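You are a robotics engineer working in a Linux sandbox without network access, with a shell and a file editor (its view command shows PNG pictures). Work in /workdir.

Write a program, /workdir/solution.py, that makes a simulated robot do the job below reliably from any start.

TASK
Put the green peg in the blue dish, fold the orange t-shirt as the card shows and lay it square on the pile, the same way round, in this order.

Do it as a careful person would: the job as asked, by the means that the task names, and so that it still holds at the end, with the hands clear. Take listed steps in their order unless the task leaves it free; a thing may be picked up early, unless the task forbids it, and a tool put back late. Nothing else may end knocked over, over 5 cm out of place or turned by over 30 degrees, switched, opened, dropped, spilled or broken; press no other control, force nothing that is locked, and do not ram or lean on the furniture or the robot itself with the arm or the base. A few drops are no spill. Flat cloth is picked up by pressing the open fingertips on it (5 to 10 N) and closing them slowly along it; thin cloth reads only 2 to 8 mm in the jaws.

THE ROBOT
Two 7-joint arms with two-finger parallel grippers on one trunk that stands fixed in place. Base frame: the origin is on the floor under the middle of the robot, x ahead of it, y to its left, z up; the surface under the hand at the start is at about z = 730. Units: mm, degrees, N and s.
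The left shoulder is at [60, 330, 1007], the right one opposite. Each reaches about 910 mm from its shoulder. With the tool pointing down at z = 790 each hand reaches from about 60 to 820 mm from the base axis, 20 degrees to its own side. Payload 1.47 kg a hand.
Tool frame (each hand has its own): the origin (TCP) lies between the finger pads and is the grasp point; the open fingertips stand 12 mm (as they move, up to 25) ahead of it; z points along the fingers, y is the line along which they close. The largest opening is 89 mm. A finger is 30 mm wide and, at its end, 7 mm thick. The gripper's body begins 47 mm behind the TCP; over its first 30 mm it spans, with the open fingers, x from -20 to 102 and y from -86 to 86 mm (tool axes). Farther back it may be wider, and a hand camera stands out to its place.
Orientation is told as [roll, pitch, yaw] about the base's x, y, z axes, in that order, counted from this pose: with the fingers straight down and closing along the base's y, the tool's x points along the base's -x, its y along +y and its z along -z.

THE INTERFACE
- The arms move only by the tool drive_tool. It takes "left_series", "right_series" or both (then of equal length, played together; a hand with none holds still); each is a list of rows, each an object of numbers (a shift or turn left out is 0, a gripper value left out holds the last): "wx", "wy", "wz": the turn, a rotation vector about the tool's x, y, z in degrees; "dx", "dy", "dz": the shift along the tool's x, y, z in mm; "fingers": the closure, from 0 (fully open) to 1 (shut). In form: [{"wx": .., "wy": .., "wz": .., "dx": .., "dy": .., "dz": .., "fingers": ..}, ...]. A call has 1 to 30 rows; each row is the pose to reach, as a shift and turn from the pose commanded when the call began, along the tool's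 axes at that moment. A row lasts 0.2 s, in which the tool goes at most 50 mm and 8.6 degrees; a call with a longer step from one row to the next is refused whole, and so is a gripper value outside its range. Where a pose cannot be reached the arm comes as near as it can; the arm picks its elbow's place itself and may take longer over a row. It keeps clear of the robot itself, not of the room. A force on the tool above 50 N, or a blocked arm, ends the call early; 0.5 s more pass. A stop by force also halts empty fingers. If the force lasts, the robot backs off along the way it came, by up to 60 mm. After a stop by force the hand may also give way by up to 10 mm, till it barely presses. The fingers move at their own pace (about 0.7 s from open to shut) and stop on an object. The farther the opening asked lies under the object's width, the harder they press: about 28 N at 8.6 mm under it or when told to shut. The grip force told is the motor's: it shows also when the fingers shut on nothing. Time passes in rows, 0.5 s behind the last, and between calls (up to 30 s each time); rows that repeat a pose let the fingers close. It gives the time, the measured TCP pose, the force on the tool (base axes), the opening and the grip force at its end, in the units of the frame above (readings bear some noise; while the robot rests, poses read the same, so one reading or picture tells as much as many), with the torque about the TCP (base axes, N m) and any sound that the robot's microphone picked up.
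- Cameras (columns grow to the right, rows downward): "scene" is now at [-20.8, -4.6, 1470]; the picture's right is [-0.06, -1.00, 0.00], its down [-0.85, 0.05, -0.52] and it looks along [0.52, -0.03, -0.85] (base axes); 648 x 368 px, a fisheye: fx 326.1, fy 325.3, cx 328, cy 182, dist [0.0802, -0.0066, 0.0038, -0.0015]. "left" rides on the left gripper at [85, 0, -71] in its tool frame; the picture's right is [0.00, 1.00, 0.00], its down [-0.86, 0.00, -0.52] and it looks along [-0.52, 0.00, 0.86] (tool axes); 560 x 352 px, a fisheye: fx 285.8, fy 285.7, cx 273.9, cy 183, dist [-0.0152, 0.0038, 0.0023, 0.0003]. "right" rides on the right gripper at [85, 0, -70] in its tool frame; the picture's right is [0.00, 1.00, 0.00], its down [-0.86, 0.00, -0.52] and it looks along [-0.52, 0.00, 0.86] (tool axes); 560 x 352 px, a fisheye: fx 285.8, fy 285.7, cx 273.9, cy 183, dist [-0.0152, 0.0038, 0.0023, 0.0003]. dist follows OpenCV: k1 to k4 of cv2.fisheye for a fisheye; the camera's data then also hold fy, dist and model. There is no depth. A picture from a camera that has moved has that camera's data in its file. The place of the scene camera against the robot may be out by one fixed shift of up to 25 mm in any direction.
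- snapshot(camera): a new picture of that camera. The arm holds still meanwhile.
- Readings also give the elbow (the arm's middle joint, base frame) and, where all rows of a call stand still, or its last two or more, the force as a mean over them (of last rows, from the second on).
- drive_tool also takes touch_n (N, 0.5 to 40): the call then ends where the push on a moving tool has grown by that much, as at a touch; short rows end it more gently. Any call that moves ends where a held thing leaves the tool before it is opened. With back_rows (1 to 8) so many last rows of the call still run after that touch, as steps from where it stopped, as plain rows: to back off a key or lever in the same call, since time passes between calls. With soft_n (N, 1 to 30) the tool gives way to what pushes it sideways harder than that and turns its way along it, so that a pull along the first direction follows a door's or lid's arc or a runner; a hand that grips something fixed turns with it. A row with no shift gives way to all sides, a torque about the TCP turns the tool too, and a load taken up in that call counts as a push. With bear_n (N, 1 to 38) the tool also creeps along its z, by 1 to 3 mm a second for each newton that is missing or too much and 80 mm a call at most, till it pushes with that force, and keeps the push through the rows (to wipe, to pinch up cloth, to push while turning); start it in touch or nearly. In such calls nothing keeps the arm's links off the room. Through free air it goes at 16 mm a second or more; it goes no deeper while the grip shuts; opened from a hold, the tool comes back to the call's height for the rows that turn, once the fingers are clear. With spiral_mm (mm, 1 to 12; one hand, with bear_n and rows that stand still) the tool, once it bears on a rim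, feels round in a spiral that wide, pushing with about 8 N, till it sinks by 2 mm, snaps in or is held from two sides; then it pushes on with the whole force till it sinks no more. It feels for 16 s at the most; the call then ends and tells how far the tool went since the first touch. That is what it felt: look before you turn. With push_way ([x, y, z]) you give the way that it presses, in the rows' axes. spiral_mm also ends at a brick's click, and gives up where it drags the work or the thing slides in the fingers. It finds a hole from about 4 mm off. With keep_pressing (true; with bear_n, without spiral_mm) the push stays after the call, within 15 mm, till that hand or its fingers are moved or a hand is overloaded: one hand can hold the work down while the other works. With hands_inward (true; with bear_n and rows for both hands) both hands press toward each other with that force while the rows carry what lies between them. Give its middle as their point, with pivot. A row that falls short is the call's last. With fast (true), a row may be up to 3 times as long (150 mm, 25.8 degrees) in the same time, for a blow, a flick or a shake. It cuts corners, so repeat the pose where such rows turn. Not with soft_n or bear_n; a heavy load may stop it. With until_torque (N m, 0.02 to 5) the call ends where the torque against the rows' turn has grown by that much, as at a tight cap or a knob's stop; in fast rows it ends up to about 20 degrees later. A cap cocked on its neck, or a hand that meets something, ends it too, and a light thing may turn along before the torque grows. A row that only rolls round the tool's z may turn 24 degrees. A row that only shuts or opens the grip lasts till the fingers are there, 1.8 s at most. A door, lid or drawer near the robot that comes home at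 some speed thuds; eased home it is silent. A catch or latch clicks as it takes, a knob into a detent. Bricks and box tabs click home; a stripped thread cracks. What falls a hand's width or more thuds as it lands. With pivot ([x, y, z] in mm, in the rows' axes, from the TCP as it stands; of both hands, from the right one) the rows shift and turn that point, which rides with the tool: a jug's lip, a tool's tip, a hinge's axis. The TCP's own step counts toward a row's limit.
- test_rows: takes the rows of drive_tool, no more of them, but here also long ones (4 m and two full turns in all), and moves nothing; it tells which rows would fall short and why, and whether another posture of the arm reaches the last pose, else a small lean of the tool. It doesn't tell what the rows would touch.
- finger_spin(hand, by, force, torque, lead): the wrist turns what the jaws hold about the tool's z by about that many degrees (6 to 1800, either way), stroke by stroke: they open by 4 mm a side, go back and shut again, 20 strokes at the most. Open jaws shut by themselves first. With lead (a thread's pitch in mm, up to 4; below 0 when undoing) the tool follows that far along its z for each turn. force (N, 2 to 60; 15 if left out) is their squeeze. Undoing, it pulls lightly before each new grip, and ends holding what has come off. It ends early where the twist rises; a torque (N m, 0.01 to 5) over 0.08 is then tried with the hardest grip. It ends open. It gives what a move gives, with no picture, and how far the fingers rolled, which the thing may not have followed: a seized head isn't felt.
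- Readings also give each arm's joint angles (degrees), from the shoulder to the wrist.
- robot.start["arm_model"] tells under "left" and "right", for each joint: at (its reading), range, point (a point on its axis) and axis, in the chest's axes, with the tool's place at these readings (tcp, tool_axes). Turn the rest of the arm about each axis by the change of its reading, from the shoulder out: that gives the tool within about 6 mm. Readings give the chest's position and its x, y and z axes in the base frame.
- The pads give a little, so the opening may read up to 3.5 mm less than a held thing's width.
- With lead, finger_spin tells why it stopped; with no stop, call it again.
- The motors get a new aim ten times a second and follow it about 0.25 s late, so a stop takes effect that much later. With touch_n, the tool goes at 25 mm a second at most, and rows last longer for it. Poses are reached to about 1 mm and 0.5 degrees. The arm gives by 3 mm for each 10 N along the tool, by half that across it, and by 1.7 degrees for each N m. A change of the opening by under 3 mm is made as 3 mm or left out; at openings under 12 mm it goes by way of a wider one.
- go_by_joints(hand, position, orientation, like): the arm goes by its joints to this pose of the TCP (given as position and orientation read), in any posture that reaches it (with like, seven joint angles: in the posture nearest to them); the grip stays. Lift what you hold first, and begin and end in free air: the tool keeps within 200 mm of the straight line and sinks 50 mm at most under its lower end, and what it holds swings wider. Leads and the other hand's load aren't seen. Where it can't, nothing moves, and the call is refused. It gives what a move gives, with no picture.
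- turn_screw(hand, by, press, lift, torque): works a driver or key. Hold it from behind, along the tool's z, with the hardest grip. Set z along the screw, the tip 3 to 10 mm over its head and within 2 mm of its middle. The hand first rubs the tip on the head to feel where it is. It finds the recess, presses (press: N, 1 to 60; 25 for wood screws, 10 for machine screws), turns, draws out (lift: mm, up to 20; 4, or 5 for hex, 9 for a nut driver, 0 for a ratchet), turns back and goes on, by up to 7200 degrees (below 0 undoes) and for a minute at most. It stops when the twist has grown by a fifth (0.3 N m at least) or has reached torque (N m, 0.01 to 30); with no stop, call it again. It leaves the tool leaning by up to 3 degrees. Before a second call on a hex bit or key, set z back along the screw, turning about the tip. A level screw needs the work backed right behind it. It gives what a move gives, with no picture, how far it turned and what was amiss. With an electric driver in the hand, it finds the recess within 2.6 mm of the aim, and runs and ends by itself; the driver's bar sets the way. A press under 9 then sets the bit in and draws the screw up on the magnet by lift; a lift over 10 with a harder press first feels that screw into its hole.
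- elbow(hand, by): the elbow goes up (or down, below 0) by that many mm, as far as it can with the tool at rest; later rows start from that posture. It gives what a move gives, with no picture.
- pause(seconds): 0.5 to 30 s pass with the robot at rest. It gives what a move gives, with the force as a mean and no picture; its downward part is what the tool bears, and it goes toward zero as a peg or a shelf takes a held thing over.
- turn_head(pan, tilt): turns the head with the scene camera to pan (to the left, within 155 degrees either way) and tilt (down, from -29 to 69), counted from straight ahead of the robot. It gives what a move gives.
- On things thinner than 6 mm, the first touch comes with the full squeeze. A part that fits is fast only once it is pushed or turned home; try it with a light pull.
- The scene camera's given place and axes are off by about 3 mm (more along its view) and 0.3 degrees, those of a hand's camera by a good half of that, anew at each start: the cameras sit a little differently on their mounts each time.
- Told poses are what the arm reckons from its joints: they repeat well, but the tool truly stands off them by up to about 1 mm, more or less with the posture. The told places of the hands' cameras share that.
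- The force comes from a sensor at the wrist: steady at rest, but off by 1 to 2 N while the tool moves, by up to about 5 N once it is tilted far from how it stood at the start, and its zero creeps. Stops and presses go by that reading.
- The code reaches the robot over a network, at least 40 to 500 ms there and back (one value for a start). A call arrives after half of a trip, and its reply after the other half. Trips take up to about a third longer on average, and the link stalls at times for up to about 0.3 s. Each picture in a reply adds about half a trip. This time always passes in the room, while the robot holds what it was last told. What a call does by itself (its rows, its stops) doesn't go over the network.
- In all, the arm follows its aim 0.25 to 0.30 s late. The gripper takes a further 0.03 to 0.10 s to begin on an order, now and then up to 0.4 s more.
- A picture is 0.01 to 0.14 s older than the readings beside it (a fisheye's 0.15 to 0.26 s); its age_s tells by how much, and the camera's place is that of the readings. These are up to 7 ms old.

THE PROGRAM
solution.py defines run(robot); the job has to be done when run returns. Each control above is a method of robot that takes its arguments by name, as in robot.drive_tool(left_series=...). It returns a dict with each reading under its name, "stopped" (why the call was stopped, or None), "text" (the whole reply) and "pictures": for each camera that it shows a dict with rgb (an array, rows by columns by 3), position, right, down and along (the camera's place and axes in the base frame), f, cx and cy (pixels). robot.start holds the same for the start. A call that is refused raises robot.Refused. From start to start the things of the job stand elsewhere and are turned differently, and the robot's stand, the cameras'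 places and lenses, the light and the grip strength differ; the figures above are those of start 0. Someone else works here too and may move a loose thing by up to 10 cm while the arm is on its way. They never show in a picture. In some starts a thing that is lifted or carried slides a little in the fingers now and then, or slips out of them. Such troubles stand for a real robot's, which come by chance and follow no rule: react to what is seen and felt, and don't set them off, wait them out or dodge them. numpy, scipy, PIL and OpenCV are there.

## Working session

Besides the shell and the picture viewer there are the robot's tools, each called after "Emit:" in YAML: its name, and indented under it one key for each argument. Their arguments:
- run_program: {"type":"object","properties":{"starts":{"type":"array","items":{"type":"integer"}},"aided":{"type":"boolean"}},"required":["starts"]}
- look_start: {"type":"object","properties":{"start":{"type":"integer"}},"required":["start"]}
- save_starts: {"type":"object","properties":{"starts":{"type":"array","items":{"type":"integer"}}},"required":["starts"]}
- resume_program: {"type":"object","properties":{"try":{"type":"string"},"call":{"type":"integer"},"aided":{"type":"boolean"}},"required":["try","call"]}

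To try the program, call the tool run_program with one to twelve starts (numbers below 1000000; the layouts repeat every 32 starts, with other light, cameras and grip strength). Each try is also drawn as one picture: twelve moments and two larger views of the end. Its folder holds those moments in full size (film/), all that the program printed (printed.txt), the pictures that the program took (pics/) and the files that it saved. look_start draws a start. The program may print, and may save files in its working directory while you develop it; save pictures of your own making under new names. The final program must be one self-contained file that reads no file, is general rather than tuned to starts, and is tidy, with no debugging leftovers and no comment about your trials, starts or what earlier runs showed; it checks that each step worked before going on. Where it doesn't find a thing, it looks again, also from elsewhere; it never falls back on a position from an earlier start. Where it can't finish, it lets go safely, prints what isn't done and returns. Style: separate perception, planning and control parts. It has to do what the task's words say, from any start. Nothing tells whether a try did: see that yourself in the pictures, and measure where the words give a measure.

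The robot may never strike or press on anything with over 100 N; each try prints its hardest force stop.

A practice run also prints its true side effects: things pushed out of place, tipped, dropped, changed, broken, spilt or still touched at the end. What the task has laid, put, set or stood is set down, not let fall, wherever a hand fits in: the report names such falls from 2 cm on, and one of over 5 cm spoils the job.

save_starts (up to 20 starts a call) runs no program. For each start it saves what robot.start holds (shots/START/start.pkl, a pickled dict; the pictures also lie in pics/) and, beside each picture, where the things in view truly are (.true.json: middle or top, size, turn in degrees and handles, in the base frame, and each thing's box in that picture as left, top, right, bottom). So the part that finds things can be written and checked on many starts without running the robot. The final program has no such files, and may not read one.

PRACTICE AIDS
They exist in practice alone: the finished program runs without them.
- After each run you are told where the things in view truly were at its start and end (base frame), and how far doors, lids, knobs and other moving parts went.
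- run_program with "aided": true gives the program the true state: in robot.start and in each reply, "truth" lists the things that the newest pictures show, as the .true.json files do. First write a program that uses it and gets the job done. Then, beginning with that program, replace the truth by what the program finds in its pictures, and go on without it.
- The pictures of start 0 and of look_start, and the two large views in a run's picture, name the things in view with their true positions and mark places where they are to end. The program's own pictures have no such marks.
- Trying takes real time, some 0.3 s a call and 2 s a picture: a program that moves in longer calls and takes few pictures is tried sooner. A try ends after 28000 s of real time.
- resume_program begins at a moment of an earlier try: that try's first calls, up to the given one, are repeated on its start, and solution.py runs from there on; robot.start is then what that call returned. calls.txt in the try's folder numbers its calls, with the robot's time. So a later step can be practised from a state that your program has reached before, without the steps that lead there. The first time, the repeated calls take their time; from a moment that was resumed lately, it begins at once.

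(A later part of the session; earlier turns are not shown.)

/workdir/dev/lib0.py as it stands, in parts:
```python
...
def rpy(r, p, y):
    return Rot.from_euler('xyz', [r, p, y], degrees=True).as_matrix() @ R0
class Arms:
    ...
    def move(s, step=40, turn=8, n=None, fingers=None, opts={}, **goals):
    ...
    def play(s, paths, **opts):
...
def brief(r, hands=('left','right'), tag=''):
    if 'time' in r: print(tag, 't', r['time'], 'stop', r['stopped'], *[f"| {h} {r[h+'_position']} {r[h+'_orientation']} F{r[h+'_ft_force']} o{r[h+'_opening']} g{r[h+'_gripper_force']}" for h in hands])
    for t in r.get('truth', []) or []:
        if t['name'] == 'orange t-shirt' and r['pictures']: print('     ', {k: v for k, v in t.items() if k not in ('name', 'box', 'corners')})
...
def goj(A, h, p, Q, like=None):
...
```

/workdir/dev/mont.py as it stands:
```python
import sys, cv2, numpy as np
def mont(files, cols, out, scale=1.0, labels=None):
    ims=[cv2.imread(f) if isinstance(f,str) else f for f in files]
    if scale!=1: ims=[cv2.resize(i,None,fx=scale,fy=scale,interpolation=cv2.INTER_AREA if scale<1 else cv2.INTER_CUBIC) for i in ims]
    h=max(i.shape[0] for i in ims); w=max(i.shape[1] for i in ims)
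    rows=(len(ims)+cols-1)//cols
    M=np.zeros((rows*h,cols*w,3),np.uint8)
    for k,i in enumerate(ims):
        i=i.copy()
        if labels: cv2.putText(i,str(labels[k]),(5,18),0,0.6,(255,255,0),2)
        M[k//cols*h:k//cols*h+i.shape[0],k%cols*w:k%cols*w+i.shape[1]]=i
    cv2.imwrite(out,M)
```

```bash
cd /workdir; cat > dev/v.py <<'E'
import sys,glob,cv2,os; sys.path.insert(0,'/workdir/dev')
from mont import mont
# usage: v.py run-prefix [pattern] [cols] [scale] [from] [to]
run=sorted(glob.glob('/workdir/runs/'+sys.argv[1]+'*'))[-1]
pat=sys.argv[2] if len(sys.argv)>2 else 'pics/*.png'
cols=int(sys.argv[3]) if len(sys.argv)>3 else 3
sc=float(sys.argv[4]) if len(sys.argv)>4 else 1
f=[x for x in sorted(glob.glob(run+'/'+pat)) if not os.path.basename(x).startswith('000_')]
if len(sys.argv)>5: f=f[int(sys.argv[5]):(int(sys.argv[6]) if len(sys.argv)>6 else None)]
print(run,len(f))
ims=[cv2.imread(x) for x in f]
ims=[cv2.rotate(i,cv2.ROTATE_180) if ('_left.png' in x or '_right.png' in x) else i for i,x in zip(ims,f)]
mont(ims,cols,'/workdir/dev/m1.png',scale=sc,labels=[os.path.basename(x)[:-4] for x in f])
E
python3 dev/v.py 0 'pics/*.png' 4 0.85; cat $(ls -d runs/* | tail -1)/printed.txt | cut -c1-260 | grep -v chest
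```

```text
/workdir/runs/004_start2 14
[ 471.75854009 -148.72306097  781.83589252] [179.99999999999997, 84.76263420480477, -150.42760923918567]
[420. -90. 820.] [0.0, -20.000000000000004, -130.0] [-0.21984631 -0.26200263 -0.93969262]
goj left [420. -90. 820.] [ 35.  26.   9. 109.  23.  46.  77.] 0.0 0.0
time: 7.7
left_position: [420.6, -90.0, 820.2]
left_orientation: [0.0, -19.9, -130.2]
left_ft_force: [0.0, -0.2, -0.6]
left_wrist_torque: [-0.01, 0.01, 0.0]
left_opening: 88.9
left_gripper_force: 0.2
left_joint angles: [35.9, 26.4, 8.0, 109.0, 22.9, 46.1, 76.7]
left_elbow: [198.8, 220.1, 1246.2]
right_position: [325.0, -261.6, 790.5]
right_orientation: [0.0, 0.0, 0.0]
right_ft_force: [-0.2, 0.0, 0.1]
right_wrist_torque: [0.0, -0.04, 0.01]
right_opening: 88.9
right_gripper_force: 0.1
right_joint angles: [59.9, -24.0, -54.0, 166.3, -36.3, 33.8, -140.2]
right_elbow: [51.0, -430.1, 1287.0]
head pan, tilt: [7.4, 55.1]
 t 9.4 stop None | left [420.5, -89.8, 820.2] [0.0, -19.9, -130.3] F[0.0, -0.2, -0.6] o88.9 g0.0 | right [325.5, -262.4, 765.7] [-0.1, 0.1, -0.1] F[0.1, 0.2, 0.2] o39.6 g0.0
time: 10.9
left_position: [420.6, -89.8, 820.2]
left_orientation: [0.0, -19.9, -130.2]
left_ft_force: [0.2, -0.1, -0.6]
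left_wrist_torque: [-0.01, 0.05, -0.01]
left_opening: 88.9
left_gripper_force: 0.0
left_joint angles: [35.9, 26.4, 8.0, 109.0, 22.9, 46.1, 76.6]
left_elbow: [198.8, 220.1, 1246.2]
right_position: [325.5, -262.1, 756.0]
right_orientation: [0.1, 0.1, -0.1]
right_ft_force: [0.0, -0.6, 3.2]
right_wrist_torque: [0.07, 0.01, 0.0]
right_opening: 39.6
right_gripper_force: 0.3
right_joint angles: [69.7, -12.2, -64.0, 167.1, -31.4, 21.3, -144.0]
right_elbow: [91.0, -384.1, 1298.0]
right joints allow a turn about the tool's z of: [340.0, -60.0]
head pan, tilt: [7.4, 55.1]
stopped in row 4 (right hand): the force on the tool changed by as much as was asked; the commanded pose now lies on the row's line, as far along as the tool got
      {'centre': [536.0, -116.0, 732.0], 'top_z': 737.0, 'own_corners': [[304.0, -282.0, 732.0], [304.0, 50.0, 732.0], [651.0, 137.0, 733.0], [651.0, -368.0, 733.0]], 'lies_open': 1.0, 'neck': [739.0, -115.0, 732.0]}
wall 39.5645637512207
time: 18.5
left_position: [420.4, -89.8, 820.2]
left_orientation: [0.0, -19.9, -130.3]
left_ft_force: [0.1, -0.1, -0.5]
left_mean force: [0.09, -0.05, -0.65]
left_wrist_torque: [-0.02, 0.03, 0.0]
left_opening: 88.9
left_gripper_force: 0.1
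left_joint angles: [35.9, 26.4, 8.0, 109.0, 22.9, 46.1, 76.6]
left_elbow: [198.8, 220.1, 1246.2]
right_position: [326.6, -261.1, 757.0]
right_orientation: [0.2, -0.4, 0.1]
right_ft_force: [-1.1, 0.9, 7.5]
right_mean force: [-0.46, 1.04, 7.15]
right_wrist_torque: [0.08, 0.03, 0.0]
right_opening: 3.2
right_gripper_force: 27.8
right_joint angles: [69.3, -12.3, -63.6, 167.2, -31.9, 20.9, -143.9]
right_elbow: [90.0, -383.9, 1297.9]
right joints allow a turn about the tool's z of: [340.0, -60.0]
head pan, tilt: [7.4, 55.1]
      {'centre': [532.0, -122.0, 732.0], 'top_z': 747.0, 'own_corners': [[306.0, -263.0, 732.0], [293.0, 33.0, 732.0], [636.0, 134.0, 732.0], [652.0, -369.0, 731.0]], 'lies_open': 1.0, 'neck': [734.0, -115.0, 732.0]}
wall 109.11359071731567
 t 21.2 stop None | left [420.5, -89.8, 820.1] [0.0, -19.9, -130.2] F[0.1, 0.0, -0.6] o88.9 g0.0 | right [325.5, -246.7, 794.5] [-0.3, 0.4, 0.1] F[0.0, 0.0, -0.1] o3.2 g28.2
      {'centre': [529.0, -121.0, 734.0], 'top_z': 783.0, 'own_corners': [[304.0, -248.0, 770.0], [293.0, 34.0, 732.0], [637.0, 133.0, 732.0], [643.0, -370.0, 732.0]], 'lies_open': 1.0, 'neck': [732.0, -118.0, 732.0]}
wall 133.9905183315277
 t 23.7 stop None | left [420.5, -89.8, 820.2] [0.0, -19.9, -130.3] F[0.1, -0.1, -0.7] o88.9 g0.1 | right [325.1, -201.6, 813.8] [-0.4, 0.4, 0.1] F[0.2, -0.2, 0.0] o3.2 g28.1
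      {'centre': [527.0, -116.0, 736.0], 'top_z': 802.0, 'own_corners': [[304.0, -203.0, 790.0], [293.0, 34.0, 732.0], [637.0, 133.0, 732.0], [620.0, -359.0, 732.0]], 'lies_open': 0.94, 'neck': [731.0, -118.0, 732.0]}
wall 160.84184336662292
 t 26.4 stop None | left [420.5, -89.8, 820.2] [0.0, -19.9, -130.3] F[0.1, -0.1, -0.6] o88.9 g0.1 | right [325.7, -152.0, 764.4] [-0.4, 0.4, 0.0] F[-0.2, -0.5, 1.4] o3.2 g27.9
      {'centre': [526.0, -111.0, 734.0], 'top_z': 756.0, 'own_corners': [[304.0, -153.0, 740.0], [294.0, 34.0, 732.0], [638.0, 132.0, 732.0], [606.0, -351.0, 732.0]], 'lies_open': 0.9, 'neck': [731.0, -119.0, 732.0]}
wall 187.8144121170044
 t 29.2 stop None | left [420.5, -89.8, 820.2] [0.0, -19.9, -130.3] F[0.0, -0.2, -0.6] o88.9 g0.1 | right [325.3, -152.0, 764.3] [-0.4, 0.4, 0.1] F[-0.1, 0.0, 0.1] o35.3 g0.1
      {'centre': [526.0, -112.0, 734.0], 'top_z': 756.0, 'own_corners': [[304.0, -159.0, 742.0], [294.0, 34.0, 732.0], [638.0, 132.0, 732.0], [606.0, -352.0, 732.0]], 'lies_open': 0.91, 'neck': [731.0, -119.0, 732.0]}
wall 214.56054663658142
 t 31.8 stop None | left [420.6, -89.8, 820.1] [0.0, -19.9, -130.2] F[0.1, 0.1, -0.6] o88.9 g0.1 | right [326.4, -212.0, 904.6] [-0.2, 0.2, 0.0] F[-0.2, 0.3, -0.1] o35.3 g0.1
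      {'centre': [526.0, -112.0, 734.0], 'top_z': 756.0, 'own_corners': [[304.0, -159.0, 742.0], [294.0, 34.0, 732.0], [638.0, 132.0, 732.0], [606.0, -352.0, 732.0]], 'lies_open': 0.91, 'neck': [731.0, -119.0, 732.0]}
wall 230.9365828037262
```

View /workdir/dev/m1.png

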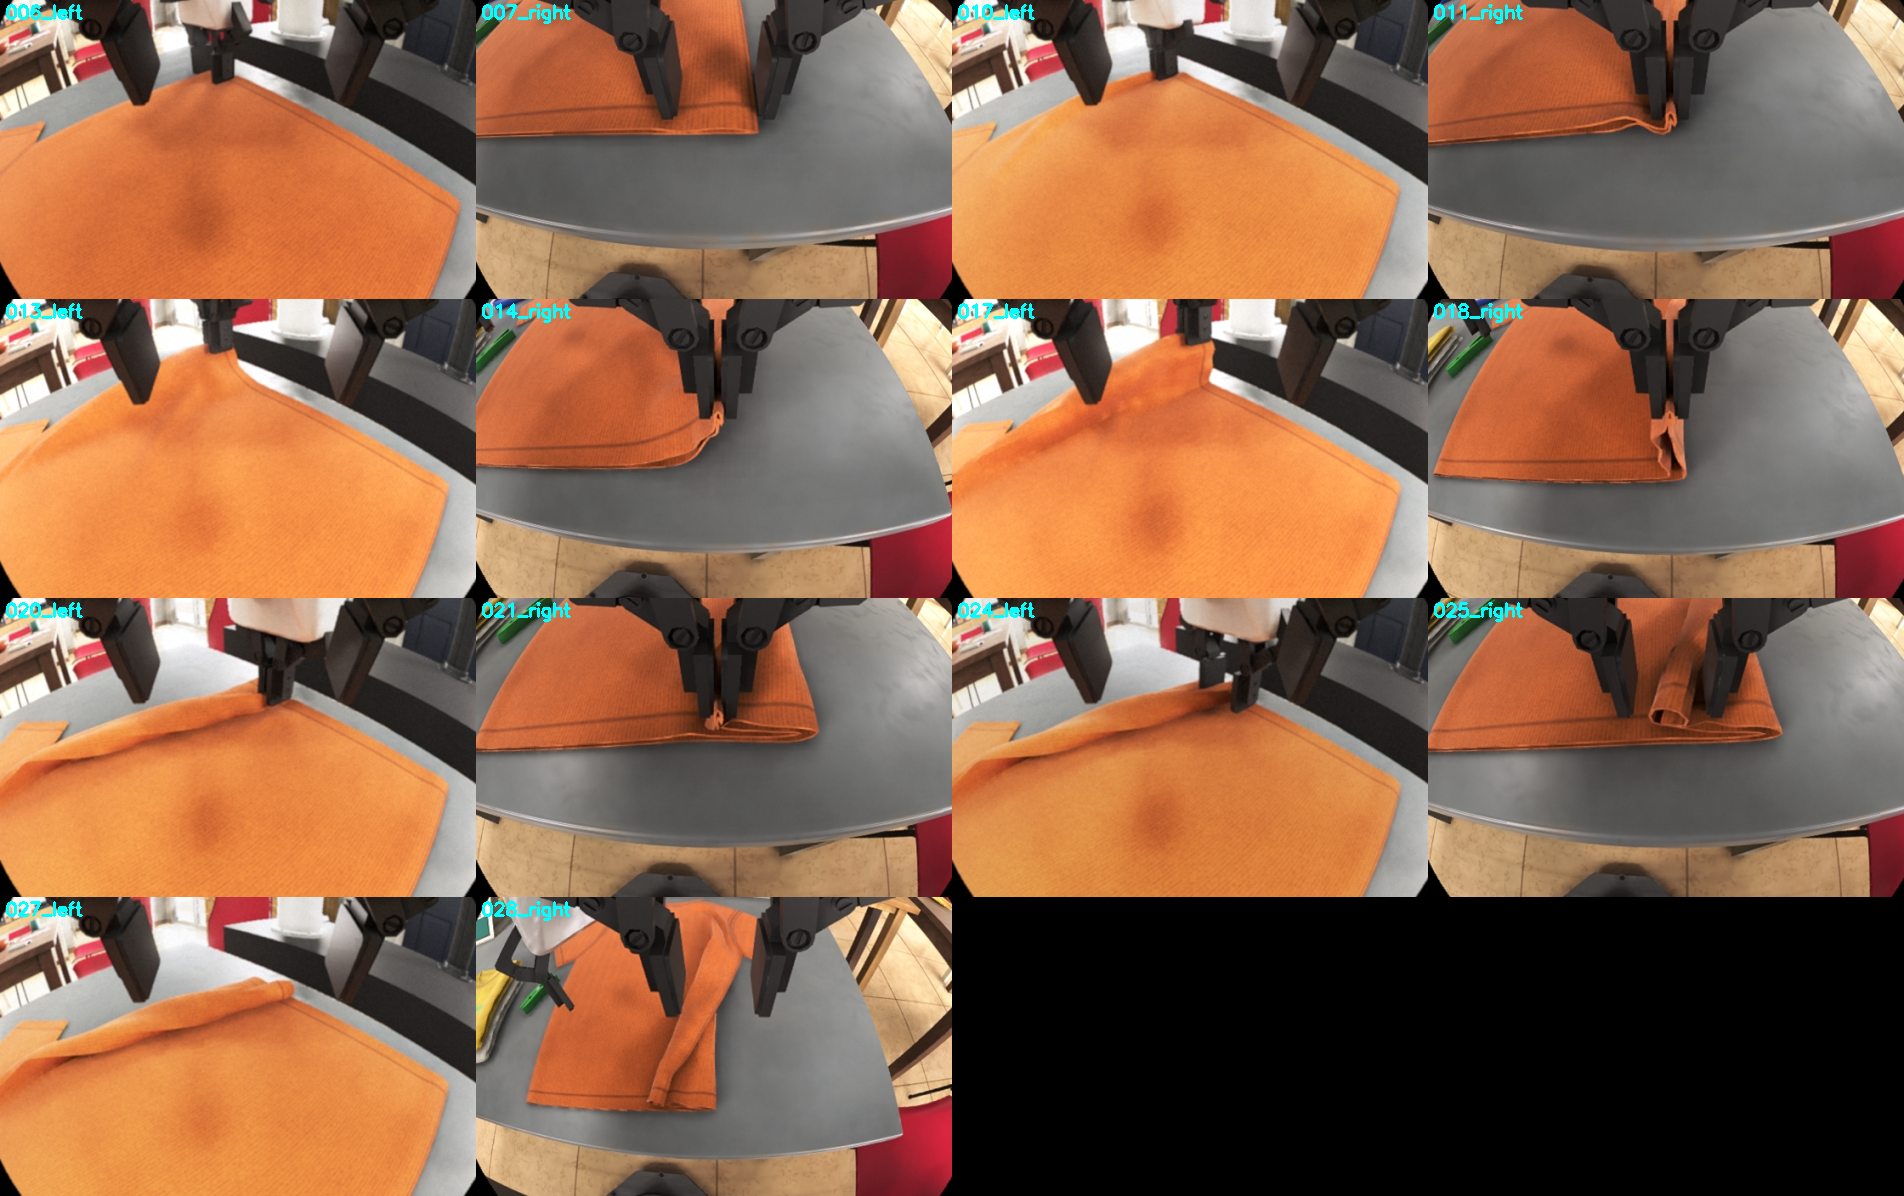

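```bash
cd /workdir; which gcc g++ cc clang; cat >> dev/lib0.py <<'E'
def project(pic, P):
    d = np.asarray(P, float) - np.asarray(pic['position'], float)
    x, y, z = d @ np.asarray(pic['right']), d @ np.asarray(pic['down']), d @ np.asarray(pic['along'])
    r = np.hypot(x, y); th = np.arctan2(r, z); k = pic['dist']; t2 = th * th
    s = th * (1 + t2 * (k[0] + t2 * (k[1] + t2 * (k[2] + t2 * k[3])))) / np.maximum(r, 1e-9)
    return np.stack([pic['cx'] + pic['f'] * x * s, pic['cy'] + pic['fy'] * y * s], -1)
def topview(pic, x0, x1, y0, y1, z, mm=1.0):
    X, Y = np.meshgrid(np.arange(x1, x0, -mm), np.arange(y1, y0, -mm), indexing='ij')
    uv = project(pic, np.stack([X, Y, np.full_like(X, z, dtype=float)], -1)).astype(np.float32)
    return cv2.remap(pic['rgb'], uv[..., 0], uv[..., 1], cv2.INTER_CUBIC)
E
cat > dev/tv.py <<'E'
import sys,json,glob,os; sys.path.insert(0,'/workdir/dev')
from lib0 import *
from mont import mont
def load(f):
    p=json.load(open(f[:-4]+'.json')); p['rgb']=cv2.imread(f)[...,::-1].copy(); return p
def grid(f,x0,x1,y0,y1,z,mm=1.0,g=50):
    im=topview(load(f) if isinstance(f,str) else f,x0,x1,y0,y1,z,mm)[...,::-1].copy()
    o=im.copy()
    for x in range(int(np.ceil(x0/g))*g,int(x1),g):
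        r=int(round((x1-x)/mm)); cv2.line(o,(0,r),(im.shape[1],r),(255,255,255),1); cv2.putText(im,str(x),(0,r-2),0,.4,(0,255,255),1)
    for y in range(int(np.ceil(y0/g))*g,int(y1),g):
        c=int(round((y1-y)/mm)); cv2.line(o,(c,0),(c,im.shape[0]),(255,255,255),1); cv2.putText(im,str(y),(c+2,im.shape[0]-4),0,.4,(0,255,255),1)
    return cv2.addWeighted(im,.75,o,.25,0)
E
cd dev; python3 - <<'E'
from tv import *
ims=[grid(f'../shots/{s}/pics/000_{c}.png',150,850,-550,400,733) for s,c in [(0,'scene'),(0,'right'),(0,'left'),(3,'right')]]
mont(ims,2,'m1.png')
E
```

```text
which: no gcc in (/usr/local/sbin:/usr/local/bin:/usr/sbin:/usr/bin:/sbin:/bin)
which: no g++ in (/usr/local/sbin:/usr/local/bin:/usr/sbin:/usr/bin:/sbin:/bin)
which: no cc in (/usr/local/sbin:/usr/local/bin:/usr/sbin:/usr/bin:/sbin:/bin)
which: no clang in (/usr/local/sbin:/usr/local/bin:/usr/sbin:/usr/bin:/sbin:/bin)
```

View /workdir/dev/m1.png

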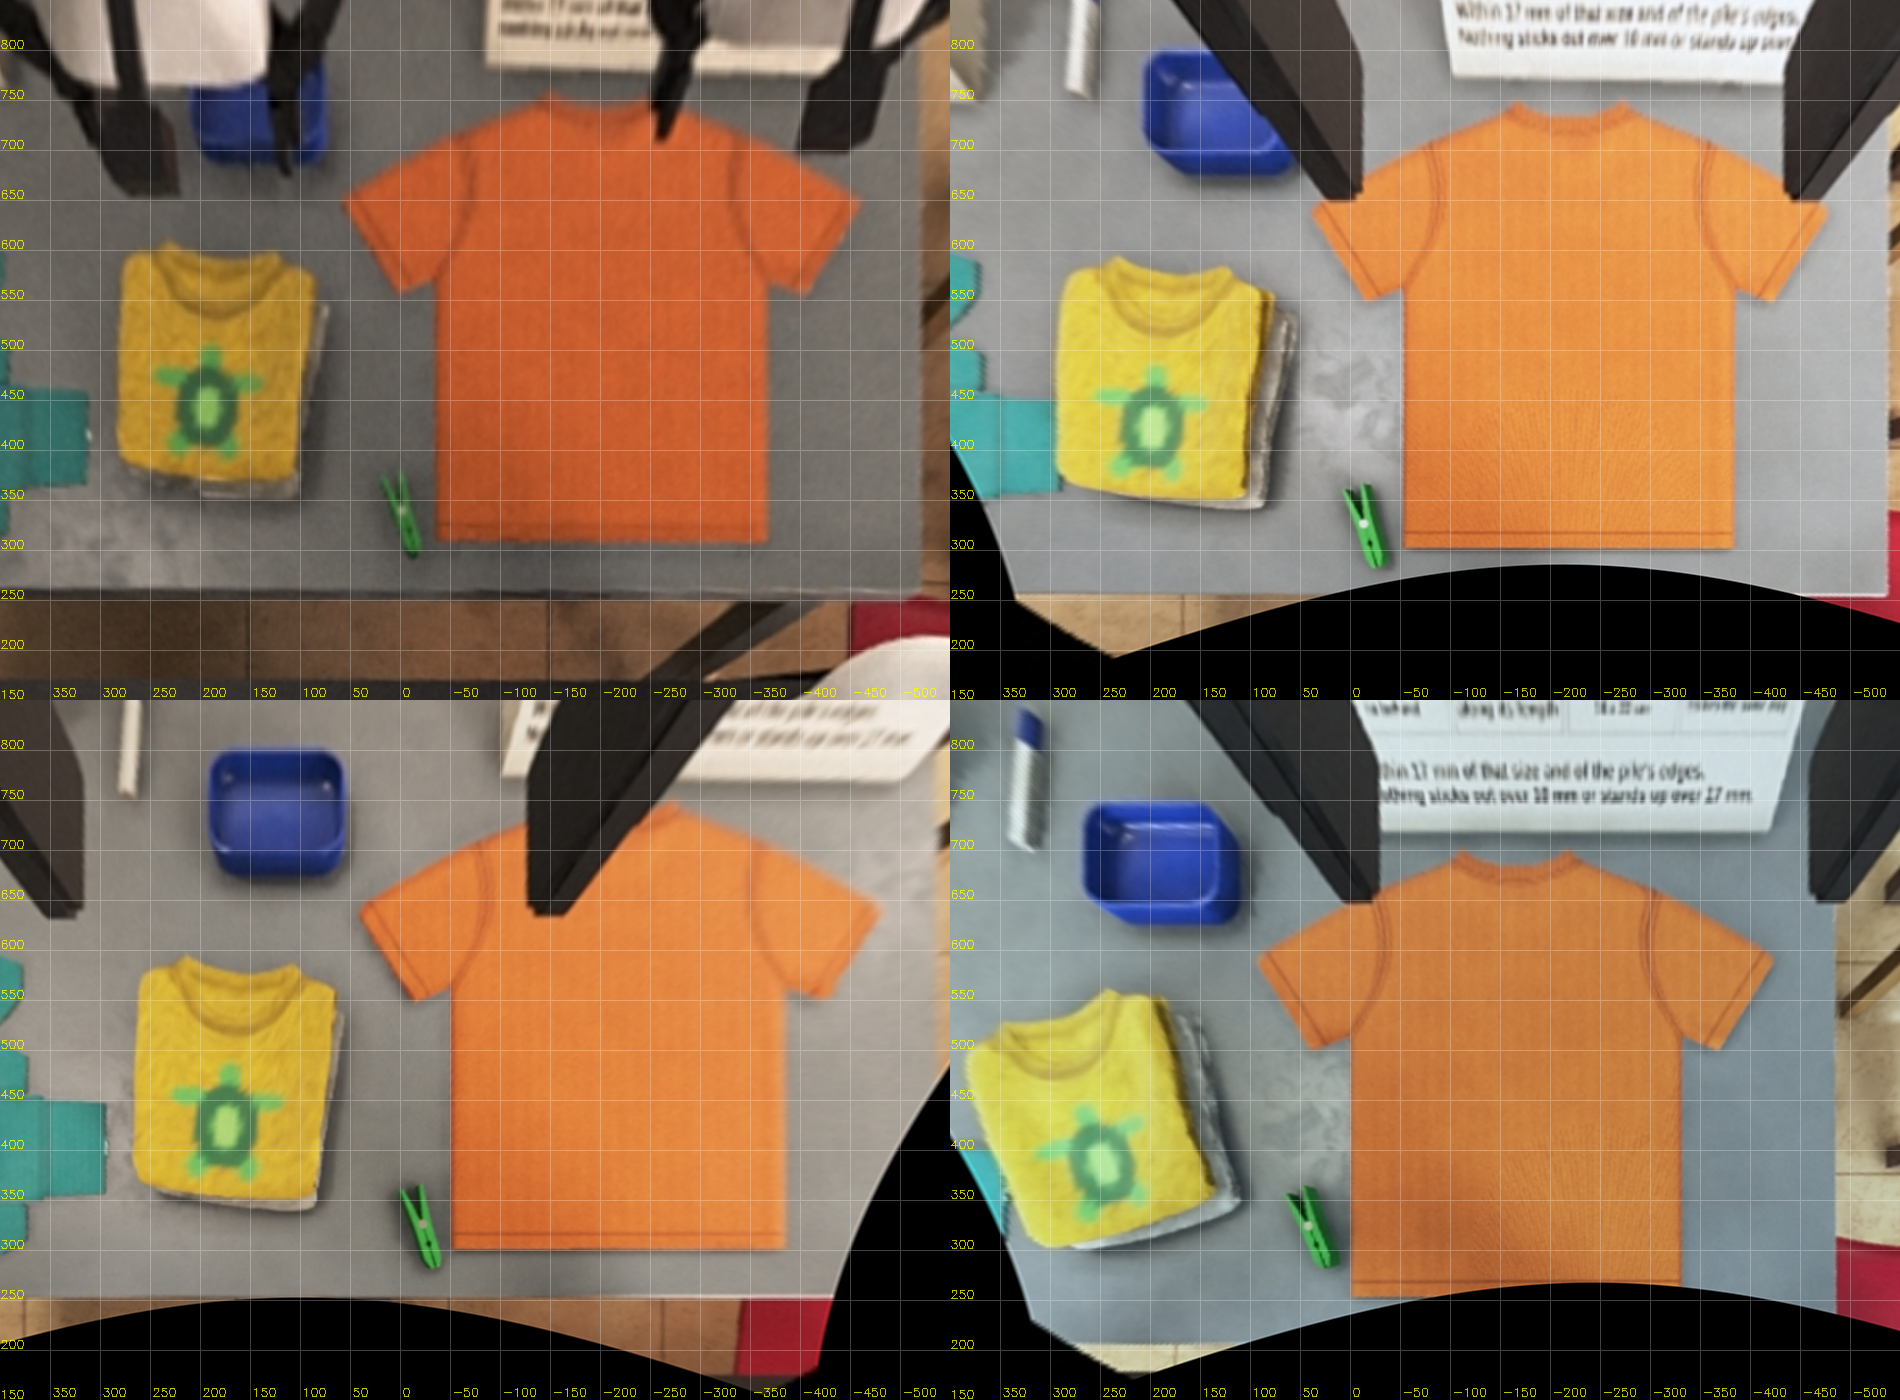

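```bash
cd /workdir; cat >> dev/lib0.py <<'E'
def truth(r, name):
    return [t for t in r['truth'] if t['name'] == name]
def clos(o): return float(np.clip(1 - o / 89., 0, 1))
def rot(axis, deg): return Rot.from_rotvec(np.radians(deg) * np.array(axis, float)).as_matrix()
def tip2tcp(tip, Q): return np.array(tip, float) - 25 * Q[:, 2]
E
cat dev/lib0.py > solution.py; cat >> solution.py <<'E'
def run(robot):
    A = Arms(robot); t0=time.time()
    def snap(tag, cams=('left','right')):
        for c in cams: r=robot.snapshot(camera=c)
        brief(r); print(tag,'wall',time.time()-t0)
    sh=truth(robot.start,'orange t-shirt')[0]; x0=sh['own_corners'][0][0]; yc=sh['neck'][1]
    var = 0 if robot.start['left_position'][0]>440 else 1
    o,margin,tilt=[(30,4,35),(22,2,20)][var]
    s=-1
    robot.turn_head(pan=-12,tilt=55)
    G={'left':(np.array([x0+24,yc+s*166,732.]),0.,0.), 'right':(np.array([x0+308,yc+s*243,732.]),180.,-30.)}
    P={}
    for h,(e,yaw,dy) in G.items():
        n=rot([0,0,1],dy)@np.array([0,-s,0.]); Q=rpy(0,0,yaw+dy)
        P[h]=(e+n*(o/2-margin),e+n*(o-margin),Q)
    for h in ('right','left'):
        c,g,Q=P[h]; goj(A,h,c+[0,0,90],Q)
    r=A.move(fingers=clos(o),n=4,**{h:(c+[0,0,27],Q) for h,(c,g,Q) in P.items()}); brief(r)
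    ops=[o]*3+list(np.arange(o-5,11,-5))+[0,0]
    r=A.play({h:[(c+[0,0,27]+(g-c)*(1-max(k,3)/o),Q,clos(k)) for k in ops] for h,(c,g,Q) in P.items()},bear_n=6); brief(r); print(r['text'])
    snap('pinch')
    f=90
    def arc(ts):
        paths={}
        for h,(c,g,Q) in P.items():
            L=s*(g[1]-yc)-f; paths[h]=[]
            for t in ts:
                a=np.pi*t
                v=f+L*np.cos(a)+6*t; z=733+0.8*L*np.sin(a)+12*min(1,3*t)
                R=rot([1,0,0],s*tilt*np.clip((t-.3)/.6,0,1))@rpy(0,0,G[h][1]+G[h][2]*(1-2*t))
                paths[h].append((tip2tcp([g[0],yc+s*v,z],R),R,None))
        return paths
    r=A.play(arc(np.arange(1,8)/14)); brief(r); snap('half',('left','right','scene'))
    r=A.play(arc(np.arange(8,15)/14)); brief(r); print(r['text']); snap('down')
    paths={}
    for h in P:
        p,Q=A.cmd[h]; f2=clos(20); n=np.array([0,-s,0.])
        paths[h]=[(p+[0,0,4],Q,f2),(p+[0,0,4],Q,f2),(p+n*12+[0,0,4],Q,f2),(p+n*25+[0,0,6],Q,f2),(p+n*40+[0,0,20],Q,f2),(p+n*50+[0,0,60],Q,f2)]
    r=A.play(paths); brief(r); snap('released')
    r=A.move(left=([x0-20,yc+30,900],rpy(0,0,0)),right=([x0+250,yc-100,1000],rpy(0,0,180))); brief(r); snap('end',('left','right','scene'))
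E
```

```text
(no output)
```

Emit:
run_program:
  starts: [1,18]
  aided: true

```text
start 1: the program ran to its end; ended at 34 s after 21 calls; force stops 0; side effects: none; picture: runs/005_start1/film.png
truly, at the start (base frame, mm): green peg middle [323.0, 105.0, 738.0], turned -3.0 degrees; kid dish top [727.0, 225.0, 735.0], turned -90.0 degrees; orange t-shirt middle [536.0, -115.0, 732.0], its own corners (two of the hem, then the upper outer ends) [[305.0, -282.0, 732.0], [305.0, 51.0, 732.0], [651.0, 137.0, 733.0], [651.0, -367.0, 733.0]], the middle of its top edge [739.0, -115.0, 732.0], 100% lying open; folded t-shirt middle [465.0, 264.0, 761.0], turned -105.0 degrees; folded t-shirt middle [461.0, 256.0, 740.0], turned -108.0 degrees; teal mailer right inner wall middle [406.0, 427.0, 731.0], turned to -0.0 degrees (shut 90.0, open 0.0); teal mailer right wall top middle [406.0, 459.0, 731.0], turned to -0.0 degrees (shut 90.0, open 0.0); blue dish middle [727.0, 225.0, 744.0], turned -90.0 degrees; teal mailer right outer wall middle [406.0, 492.0, 731.0], turned to -0.0 degrees (shut 90.0, open 0.0); teal mailer right back ear middle [486.0, 503.0, 731.0], turned to 0.0 degrees (shut 90.0, open 0.0); teal mailer right front ear middle [326.0, 503.0, 731.0], turned to -0.0 degrees (shut 90.0, open 0.0)
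truly, at the end (base frame, mm): green peg middle [323.0, 105.0, 738.0], turned -3.0 degrees; kid dish top [727.0, 225.0, 735.0], turned -90.0 degrees; orange t-shirt middle [534.0, -77.0, 734.0], its own corners (two of the hem, then the upper outer ends) [[304.0, -120.0, 740.0], [301.0, 43.0, 732.0], [647.0, 133.0, 732.0], [635.0, -26.0, 740.0]], the middle of its top edge [735.0, -113.0, 732.0], 73% lying open; folding card middle [861.0, -223.0, 845.0], turned -89.0 degrees; folded t-shirt middle [465.0, 264.0, 761.0], turned -105.0 degrees; folded t-shirt middle [461.0, 256.0, 740.0], turned -108.0 degrees
truly, parts that move: teal mailer right inner wall turns from 90 (shut) to 0 (open) degrees: -0 at the start, -0 to -0 on the way, -0 at the end; teal mailer right wall top turns from 90 (shut) to 0 (open) degrees: -0 at the start, -0 to -0 on the way, -0 at the end; teal mailer right outer wall turns from 90 (shut) to 0 (open) degrees: -0 at the start, -0 to -0 on the way, -0 at the end; teal mailer right back ear turns from 90 (shut) to 0 (open) degrees: 0 at the start, 0 to 0 on the way, 0 at the end; teal mailer right front ear turns from 90 (shut) to 0 (open) degrees: -0 at the start, -0 to -0 on the way, -0 at the end
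re': [534.0, -105.0, 745.0], 'top_z': 861.0, 'own_corners': [[305.0, -209.0, 778.0], [301.0, 44.0, 732.0], [647.0, 133.0, 732.0], [645.0, -206.0, 849.0]], 'lies_open': 0.85, 'neck': [737.0, -119.0, 732.0]}
half wall 108.30951237678528
 t 23.2 stop None | left [328.4, -145.3, 761.5] [-34.6, 0.0, 0.3] F[0.0, 0.5, 0.3] o3.6 g7.6 | right [624.0, -65.3, 761.2] [31.3, -17.1, -154.6] F[-0.3, -0.6, -0.3] o2.0 g4.2
time: 23.2
left_position: [328.4, -145.3, 761.5]
left_orientation: [-34.6, 0.0, 0.3]
left_ft_force: [0.0, 0.5, 0.3]
left_wrist_torque: [-0.06, -0.01, 0.01]
left_opening: 3.6
left_gripper_force: 7.6
left_joint angles: [13.1, 37.8, 45.6, 133.7, 17.4, -9.3, -151.9]
left_elbow: [255.0, 246.0, 1216.1]
right_position: [624.0, -65.3, 761.2]
right_orientation: [31.3, -17.1, -154.6]
right_ft_force: [-0.3, -0.6, -0.3]
right_wrist_torque: [0.05, -0.04, 0.03]
right_opening: 2.0
right_gripper_force: 4.2
right_joint angles: [34.1, 64.8, 3.0, 52.9, -30.5, 86.0, 14.4]
right_elbow: [297.2, -166.9, 1083.9]
left joints allow a turn about the tool's z of: [110.0, -360.0]
right joints allow a turn about the tool's z of: [170.0, -190.0]
chest position: [-0.1, -0.0, 1006.9]
chest axes: [[1.0, 0.0001, 0.0], [-0.0001, 1.0, 0.0], [0.0, 0.0, 1.0]]
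head pan, tilt: [-11.9, 54.9]
      {'centre': [534.0, -86.0, 735.0], 'top_z': 770.0, 'own_corners': [[304.0, -164.0, 739.0], [301.0, 44.0, 732.0], [648.0, 133.0, 732.0], [641.0, -70.0, 739.0]], 'lies_open': 0.78, 'neck': [737.0, -119.0, 732.0]}
down wall 148.41496062278748
SHORT ['right hand out of reach, approached as far as the arm can: row 6 (row 6: the arm is stretched; short by 31.0 mm and 0.0 degrees)']
 t 27.4 stop None | left [328.1, -95.7, 822.2] [-34.5, -0.1, 0.3] F[0.2, 0.2, 0.0] o19.6 g0.1 | right [622.1, -23.9, 791.1] [31.0, -16.9, -154.5] F[-0.6, -0.8, -0.8] o20.1 g0.0
      {'centre': [534.0, -77.0, 736.0], 'top_z': 782.0, 'own_corners': [[304.0, -120.0, 740.0], [301.0, 43.0, 732.0], [647.0, 133.0, 732.0], [642.0, -34.0, 772.0]], 'lies_open': 0.73, 'neck': [735.0, -113.0, 732.0]}
released wall 175.48384308815002
 t 31.7 stop None | left [286.4, -84.9, 900.4] [-0.1, 0.0, -0.1] F[0.1, 0.2, -0.2] o19.6 g0.1 | right [554.5, -214.6, 999.6] [0.1, 0.0, 179.9] F[-0.7, 0.1, -0.5] o20.1 g0.0
      {'centre': [534.0, -77.0, 734.0], 'top_z': 753.0, 'own_corners': [[304.0, -120.0, 740.0], [301.0, 43.0, 732.0], [647.0, 133.0, 732.0], [635.0, -26.0, 740.0]], 'lies_open': 0.73, 'neck': [735.0, -113.0, 732.0]}
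end wall 193.88982486724854

start 18: the program ran to its end; ended at 24 s after 21 calls; force stops 0; side effects: none; picture: runs/005_start18/film.png
truly, at the start (base frame, mm): green peg middle [376.0, 121.0, 738.0], turned 16.0 degrees; kid dish top [727.0, 225.0, 735.0], turned -90.0 degrees; orange t-shirt middle [536.0, -115.0, 732.0], its own corners (two of the hem, then the upper outer ends) [[304.0, -282.0, 732.0], [305.0, 51.0, 732.0], [651.0, 137.0, 733.0], [651.0, -368.0, 733.0]], the middle of its top edge [739.0, -115.0, 732.0], 100% lying open; folded t-shirt middle [501.0, 297.0, 761.0], turned -74.0 degrees; folded t-shirt middle [503.0, 294.0, 740.0], turned -76.0 degrees; teal mailer right inner wall middle [406.0, 427.0, 731.0], turned to -0.0 degrees (shut 90.0, open 0.0); teal mailer right wall top middle [406.0, 459.0, 731.0], turned to -0.0 degrees (shut 90.0, open 0.0)
truly, at the end (base frame, mm): green peg middle [376.0, 121.0, 738.0], turned 16.0 degrees; kid dish top [727.0, 225.0, 735.0], turned -90.0 degrees; orange t-shirt middle [534.0, -74.0, 735.0], its own corners (two of the hem, then the upper outer ends) [[307.0, -112.0, 749.0], [302.0, 46.0, 732.0], [649.0, 134.0, 732.0], [603.0, -55.0, 762.0]], the middle of its top edge [737.0, -118.0, 732.0], 73% lying open; folding card middle [859.0, -169.0, 845.0], turned -87.0 degrees
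truly, parts that move: teal mailer right inner wall turns from 90 (shut) to 0 (open) degrees: -0 at the start, -0 to -0 on the way, -0 at the end; teal mailer right wall top turns from 90 (shut) to 0 (open) degrees: -0 at the start, -0 to -0 on the way, -0 at the end
 0.2, 0.3] F[0.4, 0.4, 0.3] o0.0 g22.5 | right [621.0, -203.4, 875.2] [6.2, 0.0, 180.0] F[0.1, 0.3, -0.3] o2.0 g27.4
      {'centre': [535.0, -107.0, 743.0], 'top_z': 859.0, 'own_corners': [[321.0, -286.0, 732.0], [302.0, 46.0, 732.0], [649.0, 134.0, 732.0], [646.0, -212.0, 848.0]], 'lies_open': 0.91, 'neck': [737.0, -118.0, 732.0]}
half wall 55.00953650474548
 t 17.5 stop None | left [325.7, -145.2, 764.4] [-19.4, 0.1, 0.1] F[-0.6, 0.2, -0.1] o0.0 g22.9 | right [621.4, -65.4, 766.1] [17.2, -9.9, -151.7] F[0.1, -0.1, 0.1] o2.0 g28.8
time: 17.5
left_position: [325.7, -145.2, 764.4]
left_orientation: [-19.4, 0.1, 0.1]
left_ft_force: [-0.6, 0.2, -0.1]
left_wrist_torque: [-0.04, -0.07, 0.01]
left_opening: 0.0
left_gripper_force: 22.9
left_joint angles: [42.4, 27.1, 17.3, 126.3, 14.0, 11.6, -136.3]
left_elbow: [180.8, 198.1, 1245.1]
right_position: [621.4, -65.4, 766.1]
right_orientation: [17.2, -9.9, -151.7]
right_ft_force: [0.1, -0.1, 0.1]
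right_wrist_torque: [0.02, 0.01, -0.05]
right_opening: 2.0
right_gripper_force: 28.8
right_joint angles: [25.8, 52.1, 7.8, 72.7, -24.7, 68.4, 13.2]
right_elbow: [294.1, -208.9, 1146.1]
left joints allow a turn about the tool's z of: [100.0, -350.0]
right joints allow a turn about the tool's z of: [190.0, -200.0]
chest position: [-0.2, -0.1, 1007.0]
chest axes: [[1.0, 0.0001, 0.0002], [-0.0001, 1.0, 0.0001], [-0.0002, -0.0001, 1.0]]
head pan, tilt: [-12.0, 54.9]
      {'centre': [534.0, -88.0, 736.0], 'top_z': 769.0, 'own_corners': [[340.0, -263.0, 735.0], [302.0, 46.0, 732.0], [649.0, 134.0, 732.0], [647.0, -70.0, 738.0]], 'lies_open': 0.81, 'neck': [737.0, -118.0, 732.0]}
down wall 71.03457641601562
 t 20.3 stop None | left [327.2, -95.2, 826.0] [-19.4, 0.0, 0.2] F[0.5, 0.2, -0.1] o20.0 g0.0 | right [621.5, -16.3, 824.8] [17.2, -9.9, -151.7] F[0.1, 0.3, -0.1] o20.0 g0.1
      {'centre': [535.0, -73.0, 737.0], 'top_z': 808.0, 'own_corners': [[307.0, -111.0, 749.0], [302.0, 46.0, 732.0], [649.0, 134.0, 732.0], [652.0, -29.0, 799.0]], 'lies_open': 0.73, 'neck': [737.0, -118.0, 732.0]}
released wall 91.39573740959167
 t 23.6 stop None | left [283.4, -85.7, 897.5] [0.6, -0.1, 0.3] F[-0.5, 1.0, -0.4] o20.0 g0.0 | right [553.4, -214.7, 996.9] [-0.2, -0.4, 179.9] F[0.0, 0.1, -0.2] o20.0 g0.0
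      {'centre': [534.0, -74.0, 735.0], 'top_z': 768.0, 'own_corners': [[307.0, -112.0, 749.0], [302.0, 46.0, 732.0], [649.0, 134.0, 732.0], [603.0, -55.0, 762.0]], 'lies_open': 0.73, 'neck': [737.0, -118.0, 732.0]}
end wall 111.3781099319458
```

```bash
cd /workdir; ls runs; for d in $(ls -d runs/* | tail -2); do cat $d/printed.txt | cut -c1-260 | grep -v -E "chest|torque|head pan"; done
```

```text
002_start2
003_start2
004_start2
005_start1
005_start18
goj right [ 618. -348.  822.] [ -2.  27.  -0. 106.   0.  47.  28.] 0.0 0.0
goj left [ 329. -270.  822.] [  64.   46.    3.   74.   -2.   60. -113.] 0.0 0.0
 t 11.0 stop None | left [328.5, -270.2, 758.8] [-0.1, 0.0, -0.3] F[-0.2, 0.0, 0.2] o29.6 g0.1 | right [618.0, -348.2, 758.8] [0.0, 0.0, 150.1] F[0.0, 0.1, 0.4] o29.6 g0.0
 t 13.6 stop None | left [328.6, -258.8, 757.2] [-0.7, -0.1, -0.3] F[0.2, -1.7, 4.8] o4.4 g8.8 | right [626.6, -337.1, 756.9] [-0.2, 0.3, 149.9] F[-1.1, -1.3, 6.2] o2.4 g4.6
time: 13.6
left_position: [328.6, -258.8, 757.2]
left_orientation: [-0.7, -0.1, -0.3]
left_ft_force: [0.2, -1.7, 4.8]
left_opening: 4.4
left_gripper_force: 8.8
left_joint angles: [61.6, 48.9, 5.2, 80.6, -4.8, 50.1, -112.3]
left_elbow: [177.0, 102.9, 1159.9]
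right_position: [626.6, -337.1, 756.9]
right_orientation: [-0.2, 0.3, 149.9]
right_ft_force: [-1.1, -1.3, 6.2]
right_opening: 2.4
right_gripper_force: 4.6
right_joint angles: [0.1, 34.9, -0.9, 105.4, 0.9, 39.3, 28.8]
right_elbow: [270.9, -330.2, 1216.9]
left joints allow a turn about the tool's z of: [80.0, -320.0]
right joints allow a turn about the tool's z of: [170.0, -240.0]
      {'centre': [535.0, -119.0, 732.0], 'top_z': 748.0, 'own_corners': [[305.0, -262.0, 731.0], [301.0, 44.0, 732.0], [647.0, 133.0, 732.0], [646.0, -348.0, 736.0]], 'lies_open': 1.0, 'neck': [737.0, -119.0, 732.0]}
pinch wall 41.44953393936157
 t 18.5 stop None | left [329.0, -202.1, 804.5] [-11.1, 0.0, 0.2] F[-0.2, 0.1, 0.0] o4.1 g7.9 | right [625.2, -202.0, 869.7] [11.6, -0.5, 179.9] F[-0.2, -0.3, -0.3] o2.0 g4.5
      {'centre': [534.0, -105.0, 745.0], 'top_z': 861.0, 'own_corners': [[305.0, -209.0, 778.0], [301.0, 44.0, 732.0], [647.0, 133.0, 732.0], [645.0, -206.0, 849.0]], 'lies_open': 0.85, 'neck': [737.0, -119.0, 732.0]}
half wall 108.30951237678528
 t 23.2 stop None | left [328.4, -145.3, 761.5] [-34.6, 0.0, 0.3] F[0.0, 0.5, 0.3] o3.6 g7.6 | right [624.0, -65.3, 761.2] [31.3, -17.1, -154.6] F[-0.3, -0.6, -0.3] o2.0 g4.2
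time: 23.2
left_position: [328.4, -145.3, 761.5]
left_orientation: [-34.6, 0.0, 0.3]
left_ft_force: [0.0, 0.5, 0.3]
left_opening: 3.6
left_gripper_force: 7.6
left_joint angles: [13.1, 37.8, 45.6, 133.7, 17.4, -9.3, -151.9]
left_elbow: [255.0, 246.0, 1216.1]
right_position: [624.0, -65.3, 761.2]
right_orientation: [31.3, -17.1, -154.6]
right_ft_force: [-0.3, -0.6, -0.3]
right_opening: 2.0
right_gripper_force: 4.2
right_joint angles: [34.1, 64.8, 3.0, 52.9, -30.5, 86.0, 14.4]
right_elbow: [297.2, -166.9, 1083.9]
left joints allow a turn about the tool's z of: [110.0, -360.0]
right joints allow a turn about the tool's z of: [170.0, -190.0]
      {'centre': [534.0, -86.0, 735.0], 'top_z': 770.0, 'own_corners': [[304.0, -164.0, 739.0], [301.0, 44.0, 732.0], [648.0, 133.0, 732.0], [641.0, -70.0, 739.0]], 'lies_open': 0.78, 'neck': [737.0, -119.0, 732.0]}
down wall 148.41496062278748
SHORT ['right hand out of reach, approached as far as the arm can: row 6 (row 6: the arm is stretched; short by 31.0 mm and 0.0 degrees)']
 t 27.4 stop None | left [328.1, -95.7, 822.2] [-34.5, -0.1, 0.3] F[0.2, 0.2, 0.0] o19.6 g0.1 | right [622.1, -23.9, 791.1] [31.0, -16.9, -154.5] F[-0.6, -0.8, -0.8] o20.1 g0.0
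      {'centre': [534.0, -77.0, 736.0], 'top_z': 782.0, 'own_corners': [[304.0, -120.0, 740.0], [301.0, 43.0, 732.0], [647.0, 133.0, 732.0], [642.0, -34.0, 772.0]], 'lies_open': 0.73, 'neck': [735.0, -113.0, 732.0]}
released wall 175.48384308815002
 t 31.7 stop None | left [286.4, -84.9, 900.4] [-0.1, 0.0, -0.1] F[0.1, 0.2, -0.2] o19.6 g0.1 | right [554.5, -214.6, 999.6] [0.1, 0.0, 179.9] F[-0.7, 0.1, -0.5] o20.1 g0.0
      {'centre': [534.0, -77.0, 734.0], 'top_z': 753.0, 'own_corners': [[304.0, -120.0, 740.0], [301.0, 43.0, 732.0], [647.0, 133.0, 732.0], [635.0, -26.0, 740.0]], 'lies_open': 0.73, 'neck': [735.0, -113.0, 732.0]}
end wall 193.88982486724854
goj right [ 616. -350.  822.] [ -2.  27.  -0. 107.   0.  47.  28.] 0.0 0.0
goj left [ 328. -272.  822.] [  64.   46.    3.   74.   -2.   60. -113.] 0.0 0.0
 t 10.7 stop None | left [327.5, -272.5, 758.6] [0.1, 0.1, -0.1] F[0.8, 0.6, 0.1] o21.6 g0.2 | right [616.2, -350.2, 758.9] [-0.1, 0.2, 150.1] F[0.0, 0.1, 0.2] o21.6 g0.1
 t 12.7 stop None | left [327.4, -264.4, 756.5] [-0.5, -0.2, -0.1] F[-0.2, 0.0, 4.3] o0.0 g22.3 | right [622.4, -344.0, 757.1] [0.2, 0.4, 150.1] F[-1.1, -1.1, 6.0] o2.3 g3.1
time: 12.7
left_position: [327.4, -264.4, 756.5]
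left_orientation: [-0.5, -0.2, -0.1]
left_ft_force: [-0.2, 0.0, 4.3]
left_opening: 0.0
left_gripper_force: 22.3
left_joint angles: [62.8, 49.9, 4.1, 78.7, -4.0, 51.0, -112.1]
left_elbow: [175.2, 99.0, 1155.1]
right_position: [622.4, -344.0, 757.1]
right_orientation: [0.2, 0.4, 150.1]
right_ft_force: [-1.1, -1.1, 6.0]
right_opening: 2.3
right_gripper_force: 3.1
right_joint angles: [-0.6, 34.4, -0.8, 106.3, 0.2, 39.1, 28.5]
right_elbow: [269.0, -333.1, 1219.0]
left joints allow a turn about the tool's z of: [80.0, -310.0]
right joints allow a turn about the tool's z of: [170.0, -240.0]
      {'centre': [535.0, -119.0, 732.0], 'top_z': 745.0, 'own_corners': [[305.0, -282.0, 732.0], [302.0, 46.0, 732.0], [649.0, 134.0, 732.0], [645.0, -362.0, 732.0]], 'lies_open': 1.0, 'neck': [737.0, -118.0, 732.0]}
pinch wall 34.638373136520386
 t 15.1 stop None | left [327.7, -203.8, 811.5] [-6.2, 0.2, 0.3] F[0.4, 0.4, 0.3] o0.0 g22.5 | right [621.0, -203.4, 875.2] [6.2, 0.0, 180.0] F[0.1, 0.3, -0.3] o2.0 g27.4
      {'centre': [535.0, -107.0, 743.0], 'top_z': 859.0, 'own_corners': [[321.0, -286.0, 732.0], [302.0, 46.0, 732.0], [649.0, 134.0, 732.0], [646.0, -212.0, 848.0]], 'lies_open': 0.91, 'neck': [737.0, -118.0, 732.0]}
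half wall 55.00953650474548
 t 17.5 stop None | left [325.7, -145.2, 764.4] [-19.4, 0.1, 0.1] F[-0.6, 0.2, -0.1] o0.0 g22.9 | right [621.4, -65.4, 766.1] [17.2, -9.9, -151.7] F[0.1, -0.1, 0.1] o2.0 g28.8
time: 17.5
left_position: [325.7, -145.2, 764.4]
left_orientation: [-19.4, 0.1, 0.1]
left_ft_force: [-0.6, 0.2, -0.1]
left_opening: 0.0
left_gripper_force: 22.9
left_joint angles: [42.4, 27.1, 17.3, 126.3, 14.0, 11.6, -136.3]
left_elbow: [180.8, 198.1, 1245.1]
right_position: [621.4, -65.4, 766.1]
right_orientation: [17.2, -9.9, -151.7]
right_ft_force: [0.1, -0.1, 0.1]
right_opening: 2.0
right_gripper_force: 28.8
right_joint angles: [25.8, 52.1, 7.8, 72.7, -24.7, 68.4, 13.2]
right_elbow: [294.1, -208.9, 1146.1]
left joints allow a turn about the tool's z of: [100.0, -350.0]
right joints allow a turn about the tool's z of: [190.0, -200.0]
      {'centre': [534.0, -88.0, 736.0], 'top_z': 769.0, 'own_corners': [[340.0, -263.0, 735.0], [302.0, 46.0, 732.0], [649.0, 134.0, 732.0], [647.0, -70.0, 738.0]], 'lies_open': 0.81, 'neck': [737.0, -118.0, 732.0]}
down wall 71.03457641601562
 t 20.3 stop None | left [327.2, -95.2, 826.0] [-19.4, 0.0, 0.2] F[0.5, 0.2, -0.1] o20.0 g0.0 | right [621.5, -16.3, 824.8] [17.2, -9.9, -151.7] F[0.1, 0.3, -0.1] o20.0 g0.1
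      {'centre': [535.0, -73.0, 737.0], 'top_z': 808.0, 'own_corners': [[307.0, -111.0, 749.0], [302.0, 46.0, 732.0], [649.0, 134.0, 732.0], [652.0, -29.0, 799.0]], 'lies_open': 0.73, 'neck': [737.0, -118.0, 732.0]}
released wall 91.39573740959167
 t 23.6 stop None | left [283.4, -85.7, 897.5] [0.6, -0.1, 0.3] F[-0.5, 1.0, -0.4] o20.0 g0.0 | right [553.4, -214.7, 996.9] [-0.2, -0.4, 179.9] F[0.0, 0.1, -0.2] o20.0 g0.0
      {'centre': [534.0, -74.0, 735.0], 'top_z': 768.0, 'own_corners': [[307.0, -112.0, 749.0], [302.0, 46.0, 732.0], [649.0, 134.0, 732.0], [603.0, -55.0, 762.0]], 'lies_open': 0.73, 'neck': [737.0, -118.0, 732.0]}
end wall 111.3781099319458
```

```bash
cd /workdir; python3 dev/v.py 005_start1 'pics/*.png' 4 0.85 >/dev/null; cp dev/m1.png dev/m2.png; sed -i "s#sys.argv\[1\]+'\*'#sys.argv[1]+('' if 'start' in sys.argv[1] else '*')#" dev/v.py;  python3 dev/v.py 005_start1 'pics/*.png' 4 0.85
```

```text
/workdir/runs/005_start1 12
```

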